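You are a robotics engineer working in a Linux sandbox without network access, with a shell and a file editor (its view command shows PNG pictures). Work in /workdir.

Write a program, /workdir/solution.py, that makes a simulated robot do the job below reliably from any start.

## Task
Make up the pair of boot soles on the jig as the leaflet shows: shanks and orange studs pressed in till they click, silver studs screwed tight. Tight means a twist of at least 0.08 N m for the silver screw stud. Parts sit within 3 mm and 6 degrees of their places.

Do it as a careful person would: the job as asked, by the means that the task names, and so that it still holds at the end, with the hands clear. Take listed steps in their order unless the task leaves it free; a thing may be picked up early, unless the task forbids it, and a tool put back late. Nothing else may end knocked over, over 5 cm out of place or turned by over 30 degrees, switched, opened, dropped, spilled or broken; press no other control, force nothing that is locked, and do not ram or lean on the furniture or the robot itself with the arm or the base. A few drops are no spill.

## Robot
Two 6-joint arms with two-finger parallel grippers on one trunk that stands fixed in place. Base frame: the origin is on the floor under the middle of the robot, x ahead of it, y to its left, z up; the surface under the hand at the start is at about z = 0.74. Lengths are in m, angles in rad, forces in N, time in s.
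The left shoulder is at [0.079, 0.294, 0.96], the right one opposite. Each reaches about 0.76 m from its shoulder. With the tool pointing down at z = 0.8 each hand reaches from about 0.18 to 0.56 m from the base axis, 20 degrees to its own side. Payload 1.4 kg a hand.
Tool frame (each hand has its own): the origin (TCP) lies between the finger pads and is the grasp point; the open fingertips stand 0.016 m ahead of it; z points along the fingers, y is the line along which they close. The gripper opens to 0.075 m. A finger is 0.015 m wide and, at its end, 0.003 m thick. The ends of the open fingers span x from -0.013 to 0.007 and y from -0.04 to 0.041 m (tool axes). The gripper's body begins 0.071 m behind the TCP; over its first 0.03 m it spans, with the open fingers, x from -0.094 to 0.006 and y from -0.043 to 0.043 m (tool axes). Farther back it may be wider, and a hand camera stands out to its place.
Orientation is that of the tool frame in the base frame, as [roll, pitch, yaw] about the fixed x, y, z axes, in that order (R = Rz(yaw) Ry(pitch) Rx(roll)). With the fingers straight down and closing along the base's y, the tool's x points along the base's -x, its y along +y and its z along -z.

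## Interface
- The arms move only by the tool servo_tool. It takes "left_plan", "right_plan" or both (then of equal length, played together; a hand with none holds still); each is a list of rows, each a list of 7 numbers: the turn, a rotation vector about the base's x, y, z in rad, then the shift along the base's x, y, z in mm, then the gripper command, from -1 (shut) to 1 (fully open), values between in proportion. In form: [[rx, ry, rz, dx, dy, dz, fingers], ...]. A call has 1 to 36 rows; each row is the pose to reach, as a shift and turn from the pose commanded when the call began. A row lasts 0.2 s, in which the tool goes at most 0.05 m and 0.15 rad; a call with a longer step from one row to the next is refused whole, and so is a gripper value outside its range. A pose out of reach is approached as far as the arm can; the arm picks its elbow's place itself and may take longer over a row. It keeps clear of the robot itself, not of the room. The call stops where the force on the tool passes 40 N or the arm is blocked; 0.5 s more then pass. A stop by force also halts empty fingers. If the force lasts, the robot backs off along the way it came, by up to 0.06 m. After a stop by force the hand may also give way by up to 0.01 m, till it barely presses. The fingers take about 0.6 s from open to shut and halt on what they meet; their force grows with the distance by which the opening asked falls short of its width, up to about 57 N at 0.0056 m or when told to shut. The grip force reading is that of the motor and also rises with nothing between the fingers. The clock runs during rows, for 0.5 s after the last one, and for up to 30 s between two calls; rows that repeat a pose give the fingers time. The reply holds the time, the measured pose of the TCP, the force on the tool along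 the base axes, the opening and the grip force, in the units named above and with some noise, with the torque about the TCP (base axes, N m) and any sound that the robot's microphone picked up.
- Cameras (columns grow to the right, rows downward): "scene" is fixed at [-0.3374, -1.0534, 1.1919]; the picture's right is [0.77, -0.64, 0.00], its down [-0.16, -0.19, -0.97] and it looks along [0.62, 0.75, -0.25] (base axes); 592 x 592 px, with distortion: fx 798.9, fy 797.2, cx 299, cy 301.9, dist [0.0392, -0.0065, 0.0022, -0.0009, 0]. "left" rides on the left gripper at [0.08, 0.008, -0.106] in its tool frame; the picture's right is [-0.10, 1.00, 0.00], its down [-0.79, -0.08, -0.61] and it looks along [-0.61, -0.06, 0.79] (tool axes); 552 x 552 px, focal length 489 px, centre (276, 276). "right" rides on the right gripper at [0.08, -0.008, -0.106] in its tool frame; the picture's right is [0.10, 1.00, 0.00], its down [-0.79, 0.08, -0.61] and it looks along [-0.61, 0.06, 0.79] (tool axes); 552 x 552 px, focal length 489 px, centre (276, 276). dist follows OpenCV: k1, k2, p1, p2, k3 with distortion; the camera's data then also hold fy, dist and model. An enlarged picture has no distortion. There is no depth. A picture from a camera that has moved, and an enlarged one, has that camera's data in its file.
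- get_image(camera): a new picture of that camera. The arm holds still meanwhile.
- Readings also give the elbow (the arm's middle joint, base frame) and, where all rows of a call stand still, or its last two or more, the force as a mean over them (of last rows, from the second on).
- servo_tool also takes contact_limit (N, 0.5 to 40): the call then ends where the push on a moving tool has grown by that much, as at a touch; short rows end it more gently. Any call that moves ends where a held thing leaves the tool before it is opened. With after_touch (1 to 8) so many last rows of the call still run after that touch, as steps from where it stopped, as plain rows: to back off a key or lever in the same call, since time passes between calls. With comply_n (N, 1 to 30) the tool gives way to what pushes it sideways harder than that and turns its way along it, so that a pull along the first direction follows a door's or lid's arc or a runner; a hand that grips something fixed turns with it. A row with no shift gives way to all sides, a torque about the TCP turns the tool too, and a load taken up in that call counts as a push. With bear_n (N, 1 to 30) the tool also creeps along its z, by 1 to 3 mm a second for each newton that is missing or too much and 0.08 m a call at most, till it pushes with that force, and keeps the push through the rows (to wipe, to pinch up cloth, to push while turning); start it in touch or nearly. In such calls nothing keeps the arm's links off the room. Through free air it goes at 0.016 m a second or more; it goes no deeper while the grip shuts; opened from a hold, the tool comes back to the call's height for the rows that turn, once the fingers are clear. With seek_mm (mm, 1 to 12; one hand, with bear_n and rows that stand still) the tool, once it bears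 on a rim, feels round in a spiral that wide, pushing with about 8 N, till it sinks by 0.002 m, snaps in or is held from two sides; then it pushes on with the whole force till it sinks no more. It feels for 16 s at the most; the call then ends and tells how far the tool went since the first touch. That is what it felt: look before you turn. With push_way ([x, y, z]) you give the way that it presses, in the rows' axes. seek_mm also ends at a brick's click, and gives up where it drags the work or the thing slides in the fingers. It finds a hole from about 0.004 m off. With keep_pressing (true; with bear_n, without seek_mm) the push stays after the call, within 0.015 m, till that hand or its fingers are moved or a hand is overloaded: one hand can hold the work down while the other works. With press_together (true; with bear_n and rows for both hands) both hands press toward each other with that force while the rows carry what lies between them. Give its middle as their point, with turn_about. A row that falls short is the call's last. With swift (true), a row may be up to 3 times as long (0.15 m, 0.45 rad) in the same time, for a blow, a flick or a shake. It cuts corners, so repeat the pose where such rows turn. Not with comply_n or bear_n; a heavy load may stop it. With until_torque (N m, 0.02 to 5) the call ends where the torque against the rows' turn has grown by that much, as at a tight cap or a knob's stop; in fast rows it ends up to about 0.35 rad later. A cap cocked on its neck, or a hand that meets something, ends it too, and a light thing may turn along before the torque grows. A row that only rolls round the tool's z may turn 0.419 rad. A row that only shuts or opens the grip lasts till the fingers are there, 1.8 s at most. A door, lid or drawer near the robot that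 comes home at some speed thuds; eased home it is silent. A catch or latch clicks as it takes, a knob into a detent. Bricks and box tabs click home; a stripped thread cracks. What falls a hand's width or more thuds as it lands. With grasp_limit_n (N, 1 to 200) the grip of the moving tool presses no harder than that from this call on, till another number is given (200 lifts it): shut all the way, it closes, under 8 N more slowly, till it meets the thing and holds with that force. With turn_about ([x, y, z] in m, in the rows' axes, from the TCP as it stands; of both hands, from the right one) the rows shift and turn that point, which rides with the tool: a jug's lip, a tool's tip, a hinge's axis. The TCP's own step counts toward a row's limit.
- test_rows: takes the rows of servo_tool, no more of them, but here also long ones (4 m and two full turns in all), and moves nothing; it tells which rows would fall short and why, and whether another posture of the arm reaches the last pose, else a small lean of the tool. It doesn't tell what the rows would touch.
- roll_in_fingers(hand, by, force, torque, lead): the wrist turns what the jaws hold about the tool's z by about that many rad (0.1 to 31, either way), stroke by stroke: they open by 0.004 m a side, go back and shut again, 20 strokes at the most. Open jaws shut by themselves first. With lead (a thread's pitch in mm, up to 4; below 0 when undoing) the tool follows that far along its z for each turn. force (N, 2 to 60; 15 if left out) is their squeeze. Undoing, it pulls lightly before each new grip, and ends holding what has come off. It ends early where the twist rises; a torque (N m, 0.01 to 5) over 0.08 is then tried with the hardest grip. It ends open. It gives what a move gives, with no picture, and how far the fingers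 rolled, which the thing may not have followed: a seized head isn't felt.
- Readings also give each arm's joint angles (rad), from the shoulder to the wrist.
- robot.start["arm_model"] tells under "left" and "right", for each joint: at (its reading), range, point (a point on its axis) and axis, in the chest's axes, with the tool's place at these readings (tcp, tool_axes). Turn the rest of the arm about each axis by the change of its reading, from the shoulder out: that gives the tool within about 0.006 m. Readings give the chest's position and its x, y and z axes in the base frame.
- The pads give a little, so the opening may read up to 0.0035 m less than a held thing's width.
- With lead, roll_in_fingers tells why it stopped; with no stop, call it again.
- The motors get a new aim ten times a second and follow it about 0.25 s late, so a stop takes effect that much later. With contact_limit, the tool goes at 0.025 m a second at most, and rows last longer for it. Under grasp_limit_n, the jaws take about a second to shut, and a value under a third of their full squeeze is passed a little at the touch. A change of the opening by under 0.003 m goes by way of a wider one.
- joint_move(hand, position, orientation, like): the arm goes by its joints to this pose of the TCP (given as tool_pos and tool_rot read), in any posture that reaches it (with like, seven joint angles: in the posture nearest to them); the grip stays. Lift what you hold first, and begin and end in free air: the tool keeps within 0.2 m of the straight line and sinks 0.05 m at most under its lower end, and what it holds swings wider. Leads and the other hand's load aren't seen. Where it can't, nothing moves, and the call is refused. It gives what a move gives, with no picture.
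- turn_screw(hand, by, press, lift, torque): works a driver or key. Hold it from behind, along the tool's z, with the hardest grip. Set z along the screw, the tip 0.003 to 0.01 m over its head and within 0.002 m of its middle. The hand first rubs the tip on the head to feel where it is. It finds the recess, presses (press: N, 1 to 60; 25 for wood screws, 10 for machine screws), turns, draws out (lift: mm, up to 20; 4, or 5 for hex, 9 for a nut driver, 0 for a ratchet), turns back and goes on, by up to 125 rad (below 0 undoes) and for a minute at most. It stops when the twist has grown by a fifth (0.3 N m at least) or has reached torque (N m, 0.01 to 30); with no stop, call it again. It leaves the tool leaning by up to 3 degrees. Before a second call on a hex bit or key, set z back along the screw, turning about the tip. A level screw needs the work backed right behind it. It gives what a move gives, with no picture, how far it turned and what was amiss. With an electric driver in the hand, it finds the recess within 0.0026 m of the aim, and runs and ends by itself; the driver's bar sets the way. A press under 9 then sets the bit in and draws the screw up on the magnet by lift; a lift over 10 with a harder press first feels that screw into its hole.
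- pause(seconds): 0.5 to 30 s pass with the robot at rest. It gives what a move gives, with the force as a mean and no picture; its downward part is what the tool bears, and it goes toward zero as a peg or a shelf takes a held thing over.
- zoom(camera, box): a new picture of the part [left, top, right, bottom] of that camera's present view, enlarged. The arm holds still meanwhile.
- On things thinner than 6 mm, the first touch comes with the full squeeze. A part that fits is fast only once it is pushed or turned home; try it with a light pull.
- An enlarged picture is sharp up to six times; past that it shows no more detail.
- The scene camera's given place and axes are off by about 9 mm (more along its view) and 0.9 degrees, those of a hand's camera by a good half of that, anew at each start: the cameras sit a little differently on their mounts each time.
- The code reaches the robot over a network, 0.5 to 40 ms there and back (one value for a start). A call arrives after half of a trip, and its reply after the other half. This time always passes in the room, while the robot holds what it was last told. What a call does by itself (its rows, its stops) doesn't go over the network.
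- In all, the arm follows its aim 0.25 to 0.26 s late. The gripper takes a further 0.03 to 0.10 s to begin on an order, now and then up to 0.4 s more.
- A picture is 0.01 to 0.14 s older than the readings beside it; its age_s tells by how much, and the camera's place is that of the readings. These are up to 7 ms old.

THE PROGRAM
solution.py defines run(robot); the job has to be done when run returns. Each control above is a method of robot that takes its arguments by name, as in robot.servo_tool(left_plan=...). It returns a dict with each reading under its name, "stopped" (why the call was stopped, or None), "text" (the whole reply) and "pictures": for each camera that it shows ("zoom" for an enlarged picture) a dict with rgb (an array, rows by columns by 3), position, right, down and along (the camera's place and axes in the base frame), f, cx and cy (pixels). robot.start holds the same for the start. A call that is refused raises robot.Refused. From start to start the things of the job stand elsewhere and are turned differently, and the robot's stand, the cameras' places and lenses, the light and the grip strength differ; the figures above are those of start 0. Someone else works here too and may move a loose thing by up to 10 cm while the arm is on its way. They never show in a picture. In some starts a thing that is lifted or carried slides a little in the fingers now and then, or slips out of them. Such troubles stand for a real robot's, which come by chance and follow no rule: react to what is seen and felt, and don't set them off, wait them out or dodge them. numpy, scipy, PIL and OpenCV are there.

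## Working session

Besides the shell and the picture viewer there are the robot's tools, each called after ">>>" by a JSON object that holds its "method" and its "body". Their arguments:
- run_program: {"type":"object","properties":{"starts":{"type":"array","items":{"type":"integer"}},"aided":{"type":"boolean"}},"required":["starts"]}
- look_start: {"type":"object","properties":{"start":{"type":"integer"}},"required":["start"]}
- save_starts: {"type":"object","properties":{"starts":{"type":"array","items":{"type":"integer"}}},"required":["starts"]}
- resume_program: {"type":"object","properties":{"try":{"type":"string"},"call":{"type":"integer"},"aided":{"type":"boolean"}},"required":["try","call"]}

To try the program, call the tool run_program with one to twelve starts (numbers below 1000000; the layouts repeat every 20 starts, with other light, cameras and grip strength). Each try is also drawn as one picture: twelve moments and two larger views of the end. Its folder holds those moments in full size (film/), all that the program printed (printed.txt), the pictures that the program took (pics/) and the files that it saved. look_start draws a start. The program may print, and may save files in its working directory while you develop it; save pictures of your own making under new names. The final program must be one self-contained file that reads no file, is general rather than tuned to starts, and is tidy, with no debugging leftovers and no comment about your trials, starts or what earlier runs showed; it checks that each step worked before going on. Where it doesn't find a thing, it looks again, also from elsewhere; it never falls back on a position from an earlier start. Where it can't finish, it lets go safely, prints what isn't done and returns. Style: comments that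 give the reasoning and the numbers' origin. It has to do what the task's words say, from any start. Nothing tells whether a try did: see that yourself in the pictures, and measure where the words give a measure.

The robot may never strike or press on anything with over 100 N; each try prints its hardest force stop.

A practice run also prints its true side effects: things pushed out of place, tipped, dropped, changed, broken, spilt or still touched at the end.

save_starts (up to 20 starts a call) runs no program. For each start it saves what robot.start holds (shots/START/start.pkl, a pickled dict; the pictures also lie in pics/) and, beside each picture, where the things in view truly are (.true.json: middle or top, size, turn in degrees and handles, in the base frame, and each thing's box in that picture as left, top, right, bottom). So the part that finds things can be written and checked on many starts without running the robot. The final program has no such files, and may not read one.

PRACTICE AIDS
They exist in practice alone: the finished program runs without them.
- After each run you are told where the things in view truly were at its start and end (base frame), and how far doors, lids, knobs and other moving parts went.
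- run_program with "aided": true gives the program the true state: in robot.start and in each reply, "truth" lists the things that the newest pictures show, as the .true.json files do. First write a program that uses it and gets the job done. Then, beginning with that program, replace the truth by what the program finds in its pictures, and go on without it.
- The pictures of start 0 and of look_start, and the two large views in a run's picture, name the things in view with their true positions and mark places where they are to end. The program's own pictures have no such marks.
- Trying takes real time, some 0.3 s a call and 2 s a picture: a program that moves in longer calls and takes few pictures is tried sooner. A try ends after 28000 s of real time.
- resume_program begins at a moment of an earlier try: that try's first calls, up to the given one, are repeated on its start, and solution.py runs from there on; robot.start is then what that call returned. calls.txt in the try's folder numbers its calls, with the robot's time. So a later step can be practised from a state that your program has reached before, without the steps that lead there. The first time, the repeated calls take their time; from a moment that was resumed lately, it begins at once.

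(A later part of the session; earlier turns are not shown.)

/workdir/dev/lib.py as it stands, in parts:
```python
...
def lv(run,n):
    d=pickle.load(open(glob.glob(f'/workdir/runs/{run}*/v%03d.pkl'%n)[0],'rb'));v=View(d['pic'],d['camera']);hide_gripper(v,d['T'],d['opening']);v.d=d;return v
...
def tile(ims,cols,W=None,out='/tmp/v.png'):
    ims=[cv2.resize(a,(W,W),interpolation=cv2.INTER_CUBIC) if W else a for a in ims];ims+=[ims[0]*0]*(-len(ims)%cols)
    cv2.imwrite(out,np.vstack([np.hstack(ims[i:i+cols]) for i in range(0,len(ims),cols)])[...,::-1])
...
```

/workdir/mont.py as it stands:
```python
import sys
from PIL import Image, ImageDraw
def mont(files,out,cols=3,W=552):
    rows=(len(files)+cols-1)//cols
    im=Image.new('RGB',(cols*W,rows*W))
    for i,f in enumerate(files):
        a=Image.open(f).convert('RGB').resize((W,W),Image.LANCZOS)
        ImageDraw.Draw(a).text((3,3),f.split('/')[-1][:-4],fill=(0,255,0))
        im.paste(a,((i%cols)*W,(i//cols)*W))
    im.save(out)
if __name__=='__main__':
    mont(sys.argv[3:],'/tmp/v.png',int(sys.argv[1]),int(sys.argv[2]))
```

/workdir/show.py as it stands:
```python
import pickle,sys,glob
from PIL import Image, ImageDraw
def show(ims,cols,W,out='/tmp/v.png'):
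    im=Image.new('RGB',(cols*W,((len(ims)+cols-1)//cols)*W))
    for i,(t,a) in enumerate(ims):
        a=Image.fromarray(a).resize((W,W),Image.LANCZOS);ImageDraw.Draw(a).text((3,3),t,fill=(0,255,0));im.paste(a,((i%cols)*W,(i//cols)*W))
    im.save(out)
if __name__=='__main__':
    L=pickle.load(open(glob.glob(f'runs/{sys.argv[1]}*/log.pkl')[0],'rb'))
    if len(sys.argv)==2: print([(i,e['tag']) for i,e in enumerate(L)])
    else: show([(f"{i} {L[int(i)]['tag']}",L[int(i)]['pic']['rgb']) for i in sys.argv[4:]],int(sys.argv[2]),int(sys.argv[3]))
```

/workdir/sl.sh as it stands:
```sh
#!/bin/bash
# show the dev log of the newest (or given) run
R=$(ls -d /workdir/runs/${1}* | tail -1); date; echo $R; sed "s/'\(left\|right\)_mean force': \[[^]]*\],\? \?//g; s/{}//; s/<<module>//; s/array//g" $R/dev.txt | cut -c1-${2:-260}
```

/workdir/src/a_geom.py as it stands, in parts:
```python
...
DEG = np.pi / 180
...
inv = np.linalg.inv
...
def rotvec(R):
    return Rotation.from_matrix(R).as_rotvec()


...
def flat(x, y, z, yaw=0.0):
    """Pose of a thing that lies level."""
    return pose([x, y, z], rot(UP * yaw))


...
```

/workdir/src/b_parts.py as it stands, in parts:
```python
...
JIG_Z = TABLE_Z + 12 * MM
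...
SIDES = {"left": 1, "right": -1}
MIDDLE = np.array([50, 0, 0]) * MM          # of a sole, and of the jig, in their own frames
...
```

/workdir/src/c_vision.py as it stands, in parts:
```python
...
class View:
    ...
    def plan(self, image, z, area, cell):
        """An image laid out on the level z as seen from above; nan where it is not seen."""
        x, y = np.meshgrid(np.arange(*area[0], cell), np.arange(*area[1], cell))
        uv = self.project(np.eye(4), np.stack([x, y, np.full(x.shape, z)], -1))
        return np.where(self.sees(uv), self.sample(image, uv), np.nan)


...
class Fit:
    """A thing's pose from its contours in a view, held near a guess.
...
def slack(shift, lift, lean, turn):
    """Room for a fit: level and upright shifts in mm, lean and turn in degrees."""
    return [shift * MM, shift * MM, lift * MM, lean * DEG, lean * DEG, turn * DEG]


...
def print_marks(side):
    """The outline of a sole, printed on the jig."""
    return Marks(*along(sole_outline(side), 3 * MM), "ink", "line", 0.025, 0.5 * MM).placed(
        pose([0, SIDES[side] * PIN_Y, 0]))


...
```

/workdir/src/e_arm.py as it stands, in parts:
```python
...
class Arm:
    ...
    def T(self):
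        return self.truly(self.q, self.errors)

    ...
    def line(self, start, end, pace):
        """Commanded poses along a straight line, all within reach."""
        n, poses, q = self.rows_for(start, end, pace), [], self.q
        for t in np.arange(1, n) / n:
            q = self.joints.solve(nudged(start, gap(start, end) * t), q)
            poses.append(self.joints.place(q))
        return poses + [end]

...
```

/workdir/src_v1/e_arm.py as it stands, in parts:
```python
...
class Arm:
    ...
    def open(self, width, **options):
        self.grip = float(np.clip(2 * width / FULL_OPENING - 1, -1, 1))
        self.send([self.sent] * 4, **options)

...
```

```bash
cd /workdir && ./sl.sh 019_start0 230 | tail -n 32; ./sl.sh 019_start1 250 | tail -n 4; python3 mont.py 3 552 runs/019_start0/o028.jpg runs/019_start0/o030.jpg runs/019_start0/o042.jpg runs/019_start0/o044.jpg runs/019_start0/o046.jpg runs/019_start0/o047.jpg; cp /tmp/v.png /tmp/v1.png;  python3 mont.py 3 552 runs/019_start1/o003.jpg runs/019_start1/o004.jpg runs/019_start1/o007.jpg
```

```text
#102 t=189.4  right go<take<press_in  (36, ([54.3, -330.0, 31.9])) -> [570.1 -312.6 821.2] F [-2.4, -0.2, 0.1] M [0.02, 0.03, 0.01] w 0.0324 0.0   5.1s
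#103 t=191.1  right go<take<press_in  (6, ([7.6, 7.6, -25.0])) -> [576.9 -307.3 797.6] F [-2.2, -0.1, 0.7] M [0.06, 0.06, 0.02] w 0.0324 0.0   1.8s
#104 pic 43 right ['take', 'press_in'] 0.9s
   fit see share 0.63 n 102 x [1.2 -0.1 -2.4 0.1 0.5 0.1] doubt [0.5 0.1 0.5 0.5 0.4 0.2] T [580.4 -304.1 749.8] [0.5 0.3 -86.0]
#105 t=193.8  right creep<take<press_in  (10, ([6.0, 4.7, -22.4])) -> [583.9 -302.5 774.6] F [-2.6, -1.3, -0.2] M [0.02, -0.03, 0.03] w 0.0324 0.1   1.5s
   CREEP take way [5.9 4.7 -22.4] [-0.4 -0.1 0.0] off [1.0 -0.0 -0.6] [-0.0 -0.1 0.1]
#106 pic 44 right ['take', 'press_in'] 0.9s
   fit see share 0.96 n 144 x [1.7 -0.2 -0.6 0.5 -0.6 -0.2] doubt [0.5 0.1 0.3 0.4 0.3 0.1] T [580.3 -305.9 749.2] [0.4 -0.5 -86.2]
#107 t=195.3  right creep<take<press_in  (4, ([0.5, -0.2, -5.0])) -> [584.2 -302.8 771.5] F [-1.5, -0.8, 1.8] M [0.06, 0.01, -0.02] w 0.032 0.0   2.0s
   CREEP take way [0.5 -0.2 -5.0] [0.0 0.1 -0.3] off [-0.2 -0.1 1.9] [-0.0 0.0 0.4]
#108 t=196.6  right jaws<take<press_in  (3, ([0.0, 0.0, 0.0])) -> [584.7 -303.0 771.7] F [-2.2, 0.2, 1.2] M [0.01, 0.05, 0.02] w 0.0126 57.4   2.0s
#109 t=202.6  right go<enter<press_in  (26, ([-30.0, 260.3, 36.2])) -> [554.2 -43.8 805.6] F [-0.8, -1.0, 0.4] M [-0.01, 0.01, 0.01] w 0.0125 56.5   5.3s
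#110 pic 45 right ['see_work', 'enter'] 1.7s
   fit see_work share 0.88 n 69 x [1.3 0.8 -0.0 -0.5 -0.4 0.6] doubt [0.7 0.1 0.5 0.9 0.4 0.5] T [554.8 -44.1 781.0] [-0.8 -0.4 0.7]
   fit see_work share 0.89 n 178 x [-0.2 0.5 0.3 -0.1 0.0 0.0] doubt [0.2 0.1 0.2 0.1 0.1 0.1] T [504.8 19.6 750.9] [-0.1 -0.2 0.1]
#111 t=204.5  right creep<enter<press_in  (6, ([-1.0, 4.7, -10.3])) -> [554.4 -37.5 795.4] F [0.5, -0.1, 0.4] M [-0.03, 0.01, 0.02] w 0.0125 57.8   1.8s
   CREEP enter way [1.3 4.6 -10.3] [0.7 0.2 -0.6] off [1.8 0.7 0.1] [0.1 -0.3 -0.2]
#112 pic 46 right ['see_work', 'enter'] 1.0s
   fit see_work share 0.92 n 69 x [0.7 0.1 -0.5 -0.4 -0.3 -0.0] doubt [0.7 0.1 0.5 0.9 0.4 0.5] T [555.7 -37.6 770.3] [-0.4 -0.8 -0.2]
   fit see_work share 0.85 n 156 x [0.3 -0.1 0.1 0.0 -0.1 0.0] doubt [0.2 0.0 0.2 0.1 0.1 0.1] T [505.1 19.5 751.0] [-0.1 -0.2 0.1]
#113 t=206.4  right creep<enter<press_in  (6, ([1.1, 0.8, -8.0])) -> [553.7 -38.0 788.7] F [-2.3, -1.3, -1.4] M [-0.04, 0.0, -0.01] w 0.0125 57.1   1.7s
   CREEP enter way [1.4 0.2 -8.0] [0.3 0.5 0.2] off [-2.3 -0.4 1.3] [-0.2 -0.0 -0.1]
#114 pic 47 right ['see_work', 'enter'] 1.0s
   fit see_work share 0.91 n 70 x [1.0 -0.0 -0.6 -0.1 -0.4 -0.4] doubt [0.7 0.1 0.5 0.9 0.4 0.5] T [555.8 -38.1 763.0] [-0.3 -0.7 -0.3]
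   fit see_work share 0.80 n 125 x [0.7 -1.2 -0.4 -0.0 0.1 -0.0] doubt [0.3 0.0 0.2 0.1 0.1 0.1] T [505.9 18.4 750.7] [-0.1 -0.1 0.0]
   MISS shank [[0.2, 0.6, 2.9], [0.1, 0.3, 3.2]] lean [-0.2 -0.5 -0.4] held [2.8 0.9 23.7] tilt 24.7
#115 t=208.2  right press<press_in<run  (5, ([-13.2, -6.3, -20.3])) -> [553.4 -36.6 787.4] F [-2.1, -1.2, 4.2] M [-0.02, -0.05, 0.01] w 0.0125 57.5   2.6s
#116 t=209.5  right press<press_in<run  (4, ([-10.2, -4.9, -14.5])) -> [553.3 -36.8 786.3] F [1.0, 0.9, 8.1] M [-0.03, -0.08, -0.04] w 0.0125 56.9   2.4s
#117 t=210.9  right press<press_in<run  (4, ([-10.6, -5.2, -14.0])) -> [552.9 -36.7 785.5] F [0.6, 0.5, 10.2] M [-0.06, 0.02, 0.0] w 0.0125 56.7   2.5s
#118 t=212.2  right press<press_in<run  (4, ([-11.1, -5.3, -13.4])) -> [552.3 -36.4 784.7] F [0.1, 0.4, 13.7] M [-0.03, 0.02, -0.02] w 0.0125 56.8   2.5s
#119 t=213.6  right press<press_in<run  (4, ([-11.1, -5.5, -12.7])) -> [551.8 -37.3 783.8] F [-2.0, -0.5, 16.6] M [-0.02, 0.05, -0.02] w 0.0125 57.3   2.5s
#120 t=216.4  right press<press_in<run  (11, ([56.2, 27.4, 74.9])) -> [555.3 -37.2 788.5] F [-2.2, -1.8, 0.1] M [-0.01, -0.02, -0.01] w 0.0128 57.4   5.0s
   fit spot_jig share 0.15 n 26 x [-1.9 -2.7 -4.6 1.0 1.7 -0.0] doubt [3.1 0.2 7.7 2.8 1.5 0.3] T [506.7 624.9 748.3] [0.8 1.8 12.0]
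   fit spot_jig share 0.11 n 36 x [6.2 6.3 11.6 -1.3 -0.5 -0.8] doubt [0.8 0.4 1.4 0.8 0.3 0.2] T [534.3 522.3 762.7] [-1.2 -0.6 13.2]
#40 t=79.4  left go<search<survey  (12, ([-100.0, 0.0, 0.0])) -> [418.2 489.0 929.7] F [-4.9, -2.7, -2.0] M [0.06, -0.03, -0.01] w 0.0749 0.1 stopped in row 5 (left hand): the arm was blocked; the commanded pose is now the measured one {'the left for
   TEXT ['the left forearm leant on something, up to 17 N', 'stops so far: 1', 'stopped in row 5 (left hand): the arm was blocked; the commanded pose is now the measured one']
```

View /tmp/v1.png

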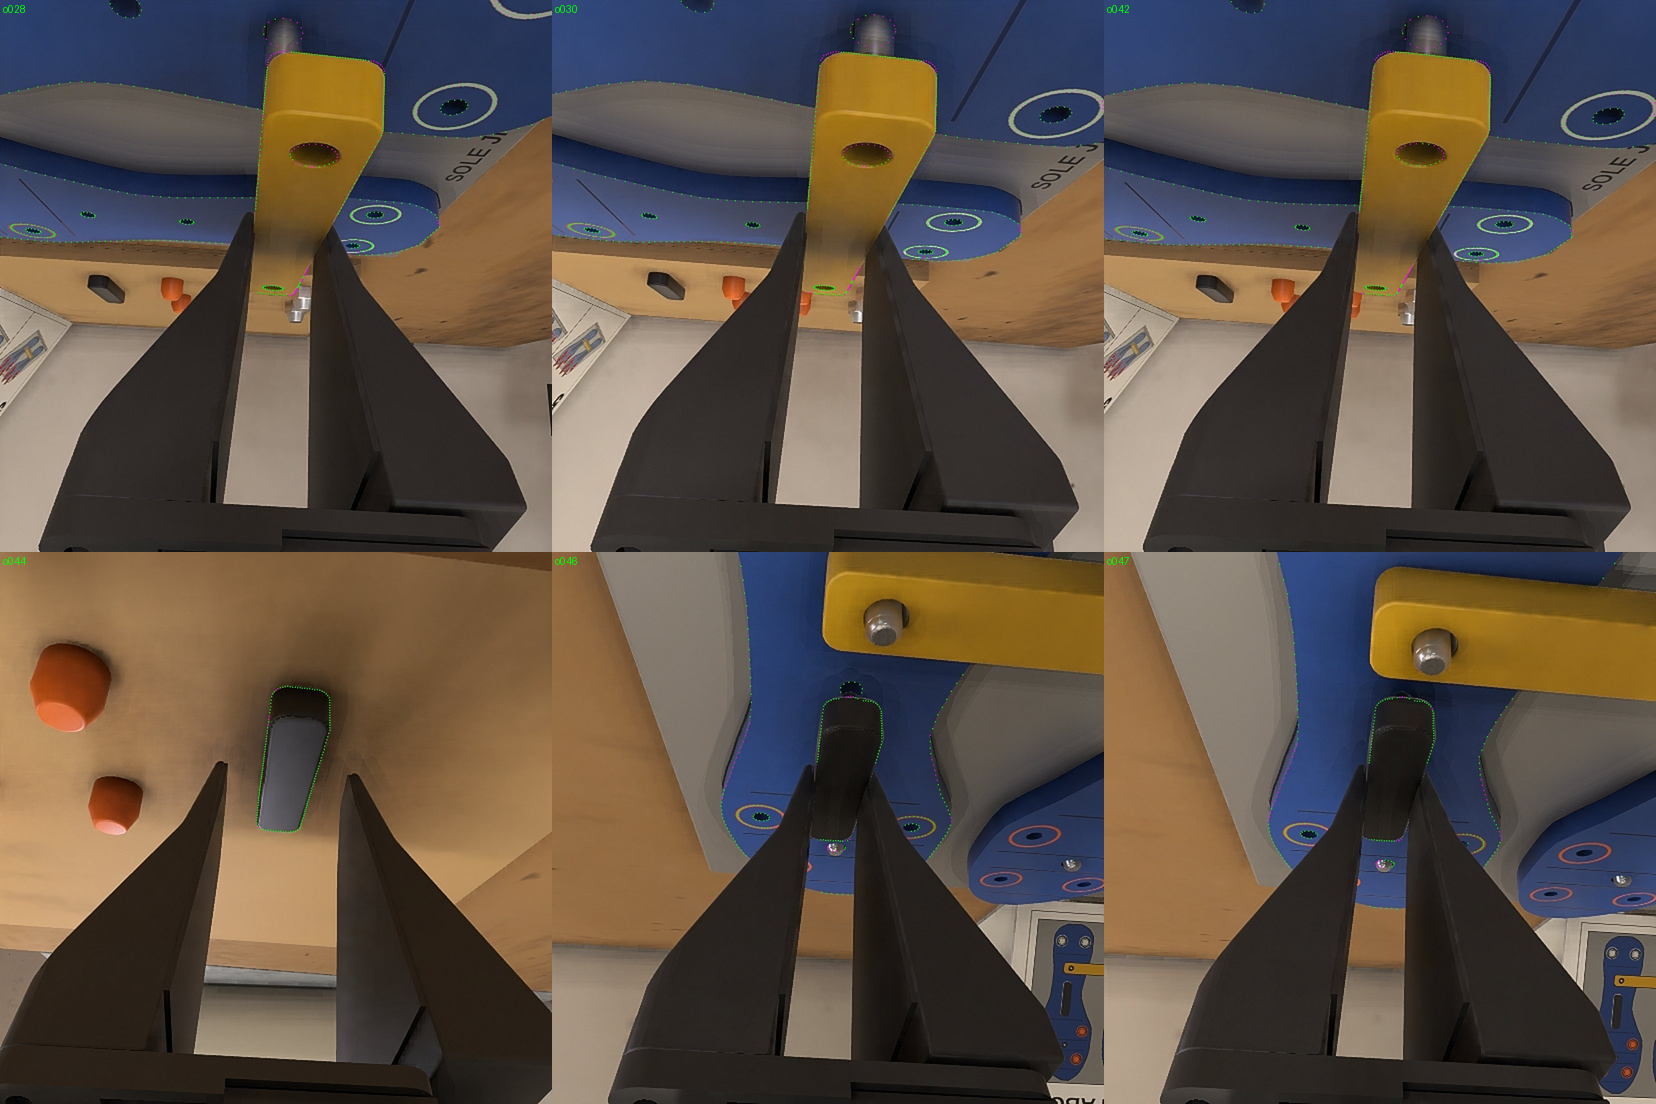

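View /tmp/v.png

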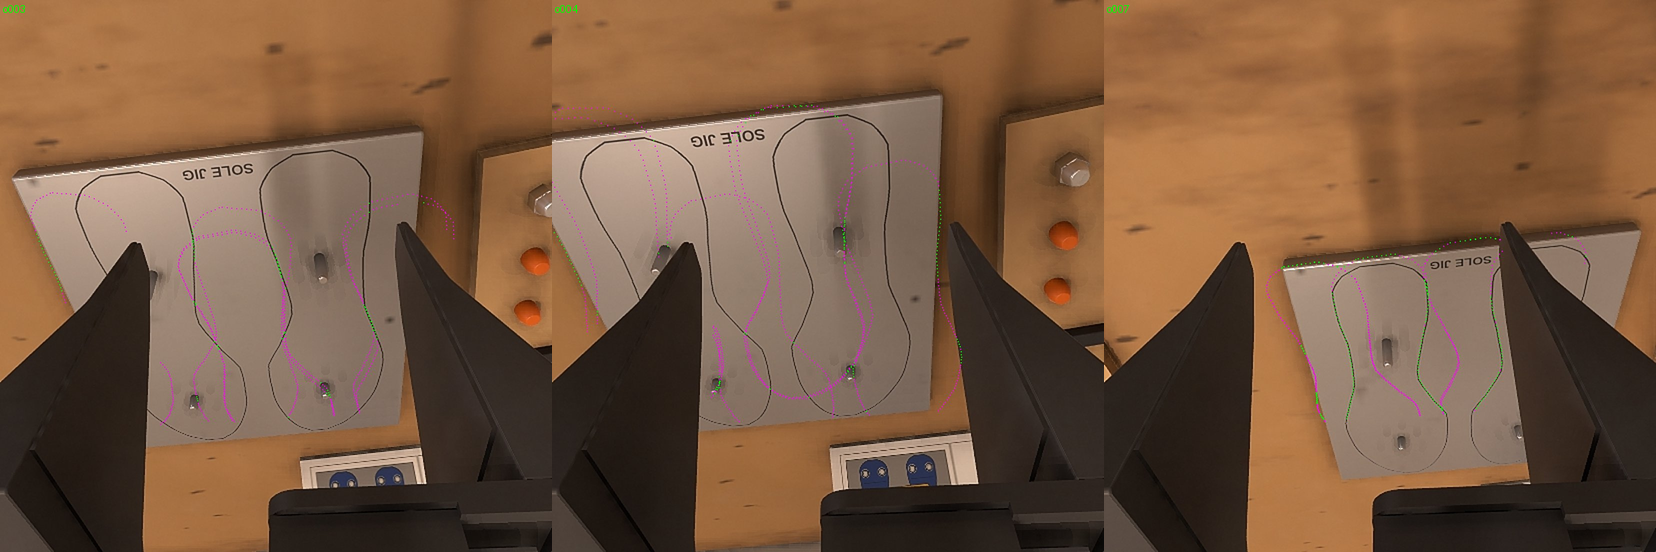

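View /workdir/runs/019_start1/film.png

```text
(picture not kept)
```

```bash
cd /workdir && cat > dev/t26.py <<'E'
exec(open('dev/lib.py').read())
def moves(run):
    f=open(glob.glob(f'runs/{run}*/moves.pkl')[0],'rb');out=[]
    while 1:
        try: out.append(pickle.load(f))
        except EOFError: return out
np.set_printoptions(formatter={'float':lambda x:'%6.1f'%x})
for m in moves(sys.argv[1]):
    if m['n']<int(sys.argv[2]) or m['n']>int(sys.argv[3]): continue
    big=m['rows']>10 or m['who'][1]=='go'
    print('%3d %s %-6s'%(m['n'],m['side'][0],m['who'][1][:6]),'dc',(m['c']-(m['cprev'] if big else m['c0']))*1e3,'dq',(m['q']-m['q0'])*1e3*(0 if big else 1),'e',(m['c']-m['q'])*1e3)
E
python3 dev/t26.py 019_start0 25 114
```

```text
 25 r go     dc [   3.7   17.7   -7.7   -9.1    1.4    3.5] dq [   0.0   -0.0    0.0    0.0    0.0    0.0] e [   1.5    3.2    1.6   -7.0    3.7    2.1]
 27 r go     dc [   4.4   18.3   -3.6  -15.4    1.9    4.0] dq [  -0.0   -0.0    0.0   -0.0   -0.0   -0.0] e [   0.9    4.5   -0.2   -9.1   -0.1    1.7]
 29 r creep  dc [  13.4   58.9  -15.7  -49.5    5.2   11.7] dq [  14.3   55.8  -12.3  -53.4    4.3   11.7] e [   0.1    7.6   -3.7   -5.2    0.8    1.7]
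 31 r creep  dc [   2.6   18.6   -8.9   -7.3    3.0    5.3] dq [   1.8   17.3   -1.8  -15.8    0.8    1.6] e [   0.9    8.8  -10.7    3.3    3.0    5.4]
 32 r take   dc [  -0.0    0.0   -0.0    0.0   -0.0   -0.0] dq [  -0.3    4.2   -9.6    8.6    0.4    3.5] e [   1.2    4.6   -1.1   -5.4    2.7    1.9]
 33 r go     dc [   3.7   17.6   -7.3   -9.4    1.5    3.5] dq [   0.0    0.0   -0.0    0.0    0.0    0.0] e [   3.9   -5.5   -5.8  -21.0   12.8    5.7]
 35 r creep  dc [  10.7   16.2  -12.2  -33.6   16.7   12.8] dq [  13.2   22.3  -23.8  -30.5   22.5   17.2] e [   1.4  -11.5    5.8  -24.1    7.0    1.3]
 37 r creep  dc [  -0.8   22.8  -10.6   -7.7   -6.2   -0.6] dq [   0.2    7.9   11.6  -17.0   -1.9    0.0] e [   0.3    3.4  -16.4  -14.9    2.6    0.7]
 39 r creep  dc [  -1.0   33.3   -6.9  -25.1   -4.4   -1.0] dq [  -0.7   44.3  -15.4  -18.8   -1.3   -1.3] e [  -0.1   -7.6   -7.9  -21.2   -0.5    1.0]
 41 r creep  dc [   0.4   -1.9   29.2  -35.6   -2.6    0.1] dq [   0.3    0.1   10.6  -13.0    0.1    1.4] e [   0.0   -9.6   10.7  -43.8   -3.2   -0.3]
 42 r let_go dc [   0.0    0.0   -0.0    0.0    0.0    0.0] dq [  -0.8    0.4    5.1  -35.7   -1.8   -0.5] e [   0.8   -9.9    5.7   -8.1   -1.4    0.2]
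 43 r go     dc [   6.2   11.1   13.1  -24.2   -0.1    6.2] dq [  -0.0   -0.0    0.0    0.0   -0.0   -0.0] e [  -0.7    4.8    1.6   -1.3   -8.1    0.0]
 44 l go     dc [   4.2   18.5   -4.1  -14.6    1.9    3.8] dq [   0.0    0.0   -0.0   -0.0   -0.0    0.0] e [   3.0    8.6   -8.7   -5.7   -0.8    4.8]
 46 l creep  dc [  15.8   60.4  -21.3  -46.3    5.6   16.4] dq [  18.5   58.5  -18.3  -51.5    0.9   16.8] e [   0.3   10.5  -11.8   -0.5    4.0    4.4]
 48 l creep  dc [   1.2   16.1   -6.3   -5.6    6.6    4.6] dq [   0.7   17.4   -8.5   -7.7    7.8    5.0] e [   0.9    9.2   -9.5    1.6    2.8    3.9]
 49 l take   dc [   0.0    0.0   -0.0    0.0   -0.0   -0.0] dq [  -0.8    1.7   -2.6    0.9   -1.5    1.0] e [   1.7    7.6   -7.0    0.7    4.2    2.9]
 50 l go     dc [   3.9   17.5   -6.0  -10.7    1.5    3.7] dq [   0.0    0.0   -0.0    0.0    0.0    0.0] e [   5.7   -0.3  -11.8  -20.2   12.8    4.9]
 52 l creep  dc [  10.2   19.7  -12.2  -40.0   12.4    5.9] dq [  12.6   26.1  -19.8  -40.8   15.7    8.7] e [   3.3   -6.7   -4.3  -19.4    9.5    2.1]
 54 l creep  dc [   0.4   21.8  -11.5   -6.9   -2.5   -0.1] dq [   2.1   17.2   -5.0   -6.9   -1.2    0.6] e [   1.6   -2.1  -10.8  -19.4    8.2    1.4]
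 56 l creep  dc [  -1.5   25.3    5.3  -32.1   -0.2   -0.5] dq [  -1.2   24.1   11.9  -34.3    0.7   -0.7] e [   1.3   -0.9  -17.5  -17.2    7.3    1.6]
 58 l creep  dc [  -1.3    8.9   19.3  -33.2   -0.8    2.5] dq [  -0.3    9.9    4.3  -14.3   -0.1   -0.2] e [   0.3   -1.9   -2.5  -36.1    6.6    4.3]
 59 l let_go dc [   0.0    0.0   -0.0    0.0    0.0    0.0] dq [   1.1   -1.8    9.5  -31.9    4.8    5.3] e [  -0.8   -0.1  -12.0   -4.2    1.8   -0.9]
 60 l go     dc [   6.0   11.1   13.0  -24.1   -0.2    6.0] dq [  -0.0   -0.0    0.0    0.0   -0.0   -0.0] e [   4.8    8.4   -0.5   -6.5   -6.3    8.9]
 61 r go     dc [   4.5   11.7    6.6  -18.3   -0.1    4.5] dq [   0.0    0.0   -0.0    0.0   -0.0    0.0] e [   4.0    9.6   -1.0   -2.4   -4.8    6.7]
 63 r go     dc [   3.1   22.6  -19.9   -0.7    1.0    3.6] dq [   0.0    0.0   -0.0   -0.0    0.0    0.0] e [   1.8   -0.6   12.3  -12.4    5.1    3.4]
 65 r creep  dc [   9.4   93.6 -102.7   22.6   12.4   27.7] dq [   8.0   74.7  -65.1   -9.2    8.8   21.6] e [   3.2   18.4  -25.3   19.3    8.7    9.5]
 67 r creep  dc [   4.0   40.7  -64.0   37.6    3.7    8.8] dq [   4.7   51.4  -86.0   48.1    8.9   11.5] e [   2.5    7.6   -3.3    8.8    3.5    6.7]
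 68 r take   dc [  -0.0   -0.0    0.0   -0.0   -0.0   -0.0] dq [   0.4   -0.5   -3.5    7.5    2.8    0.8] e [   2.1    8.1    0.2    1.3    0.6    5.9]
 70 r go     dc [   4.2   15.7   -3.5  -14.9    1.5    4.8] dq [   0.0   -0.0    0.0   -0.0   -0.0   -0.0] e [   4.3   -7.0   -4.3  -25.0   -9.7    5.3]
 72 r creep  dc [   4.2    3.0   12.5  -55.8   -4.3   14.6] dq [   6.6    3.3   17.6  -72.4   -1.2   17.7] e [   1.9   -7.4   -9.3   -8.5  -12.8    2.1]
 74 r creep  dc [  -1.1   28.4  -27.1   11.2   -4.9   -4.5] dq [  -1.3   21.5  -25.5   17.6   -5.0    0.8] e [   2.1   -0.5  -10.9  -14.9  -12.7   -3.1]
 76 r go     dc [   4.3   15.6   -3.4  -15.0    1.5    4.8] dq [  -0.0   -0.0    0.0    0.0    0.0   -0.0] e [   1.2   -6.2  -11.6  -11.8  -10.5    2.7]
 78 r creep  dc [  10.0   10.0   -5.8  -40.8   -4.6   10.4] dq [  10.3   12.2  -15.6  -30.4   -0.4   10.5] e [   0.9   -8.5   -1.7  -22.2  -14.7    2.6]
 80 r creep  dc [   1.4   27.6  -13.5  -16.4   -5.9    2.5] dq [   0.4   25.2  -22.5  -14.8  -10.4    0.6] e [   1.9   -6.0    7.2  -23.7  -10.2    4.5]
 82 r go     dc [   4.3   15.7   -3.3  -15.1    1.5    4.8] dq [  -0.0   -0.0    0.0    0.0    0.0   -0.0] e [   2.7    0.5  -20.1   -9.7   -8.8    1.0]
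 84 r creep  dc [   9.2   20.0  -21.9  -30.4   -4.4    6.5] dq [  11.1   26.3  -33.4  -30.4    1.2    7.0] e [   0.8   -5.7   -8.6   -9.8  -14.4    0.5]
 86 r creep  dc [   0.1   26.2  -18.0    1.4   -9.5    3.2] dq [   1.0   20.9  -21.8    3.7   -9.8    1.9] e [  -0.1   -0.4   -4.8  -12.1  -14.1    1.8]
 88 r go     dc [   4.2   15.7   -3.4  -14.9    1.5    4.8] dq [  -0.0   -0.0    0.0    0.0    0.0   -0.0] e [   3.7   -5.6   -5.8  -19.2   -7.2    5.2]
 90 r creep  dc [   9.8   14.2   -6.4  -42.6   -4.0   12.5] dq [  11.5   17.5   -7.2  -49.2    0.3   18.2] e [   1.9   -8.8   -5.0  -12.7  -11.5   -0.5]
 92 r creep  dc [   0.2   25.0  -21.0    0.3   -7.0   -1.4] dq [  -0.1   16.3  -17.0    6.6   -5.6    1.4] e [   2.3   -0.1   -9.0  -19.0  -12.9   -3.4]
 94 r go     dc [   4.3   15.6   -3.3  -15.1    1.5    4.8] dq [  -0.0   -0.0    0.0    0.0    0.0   -0.0] e [   4.0   -4.6  -15.2  -11.2   -7.5    8.1]
 96 r creep  dc [  11.4   10.1   -4.5  -44.3   -3.5   13.5] dq [  12.7   14.2  -12.9  -38.5    0.3   15.8] e [   2.7   -8.7   -6.8  -17.0  -11.4    5.8]
 98 r creep  dc [   0.4   29.8  -23.6   -3.4   -7.4    2.0] dq [  -1.0   26.7  -29.8    3.0   -4.6    5.6] e [   4.1   -5.6   -0.6  -23.5  -14.1    2.2]
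100 r creep  dc [  -4.7   19.2   21.1  -36.7   -3.0   -9.6] dq [   0.7   19.5   18.3  -38.7    0.5    0.2] e [  -1.3   -6.0    2.2  -21.5  -17.6   -7.6]
101 r let_go dc [   0.0    0.0   -0.0    0.0   -0.0   -0.0] dq [  -0.6   -1.9    7.3  -18.1   -1.5   -0.1] e [  -0.7   -4.1   -5.1   -3.4  -16.0   -7.5]
103 r go     dc [   3.5   20.6  -15.5   -3.5   -0.0    3.8] dq [  -0.0    0.0   -0.0    0.0    0.0    0.0] e [   3.6    8.2   -3.3   -4.3    6.5    4.8]
105 r creep  dc [  10.5   70.5  -49.0  -18.0    6.8   11.2] dq [  10.8   74.7  -54.8  -18.3    7.2   10.4] e [   3.2    4.0    2.4   -4.0    6.1    5.7]
107 r creep  dc [  -0.7   15.0  -10.0   -1.4   -0.6    5.4] dq [  -0.6    8.4   -4.5   -3.0   -0.0   -1.9] e [   3.2   10.6   -3.2   -2.4    5.5   13.0]
108 r take   dc [  -0.0   -0.0    0.0   -0.0   -0.0   -0.0] dq [  -0.1    7.8  -16.2   11.7    1.2    7.7] e [   3.2    2.8   13.0  -14.1    4.4    5.3]
109 r go     dc [   3.6   18.2   -9.9   -7.6    1.3    3.4] dq [   0.0   -0.0    0.0   -0.0   -0.0   -0.0] e [   2.5    0.8    8.8  -15.0   -1.2    4.6]
111 r creep  dc [   5.3   18.6    5.5  -23.1   -5.0   20.5] dq [   7.3   22.2   -0.9  -24.8   -2.2   24.8] e [   0.5   -2.8   15.2  -13.3   -3.9    0.3]
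113 r creep  dc [  -3.0   24.1  -16.3   -3.3  -11.9   -2.6] dq [  -2.5   11.2    3.5   -8.8   -8.6   -2.7] e [   0.0   10.1   -4.6   -7.7   -7.2    0.4]
```

```bash
cd /workdir && cat > dev/t27.py <<'E'
exec(open('dev/lib.py').read())
pm=lambda v,T:[print_marks(s) for s in SIDES]
ims=[]
for run,n,T0 in(('019_start0',9,flat(.505,.023,.762)),('019_start0',3,None),('019_start1',4,None)):
    v=lv(run,n)
    if T0 is None:
        best=None
        for dx in np.arange(-.03,.031,.015):
          for dy in np.arange(-.03,.031,.015):
            f=Fit(v,pm,flat(.512+dx,.01+dy,JIG_Z),slack(15,12,4,4),MIDDLE,40)
            if best is None or f.count>best.count: best=f
        f=best
    else: f=Fit(v,pm,T0,slack(15,12,4,4),MIDDLE,28)
    print(f.share,f.T[:3,3]*1e3,rotvec(f.T[:3,:3])/DEG)
    v.camera=inv(f.T)@v.camera;v.hidden[:]=0
    P=np.nan_to_num(np.dstack([v.plan(v.rgb[...,k].astype(np.float32),0,((-.12,.22),(-.17,.17)),.0005) for k in range(3)])).astype(np.uint8).copy()
    for g in range(-120,220,20): cv2.line(P,((g+120)*2,0),((g+120)*2,12),(0,255,0));cv2.putText(P,str(g),((g+120)*2-10,24),0,.35,(0,255,0))
    for g in range(-160,170,20): cv2.line(P,(0,(g+170)*2),(12,(g+170)*2),(0,255,0));cv2.putText(P,str(g),(14,(g+170)*2+4),0,.35,(0,255,0))
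    ims.append(P)
tile(ims,3)
E
python3 dev/t27.py
```

```text
0.9928057553956835 [504.896  23.301 762.335] [ 0.514 -1.113  0.369]
0.971830985915493 [497.328  10.308 750.748] [-3.245  2.191  3.866]
0.9938650306748467 [512.274   4.153 757.712] [-2.487  0.026  0.056]
```

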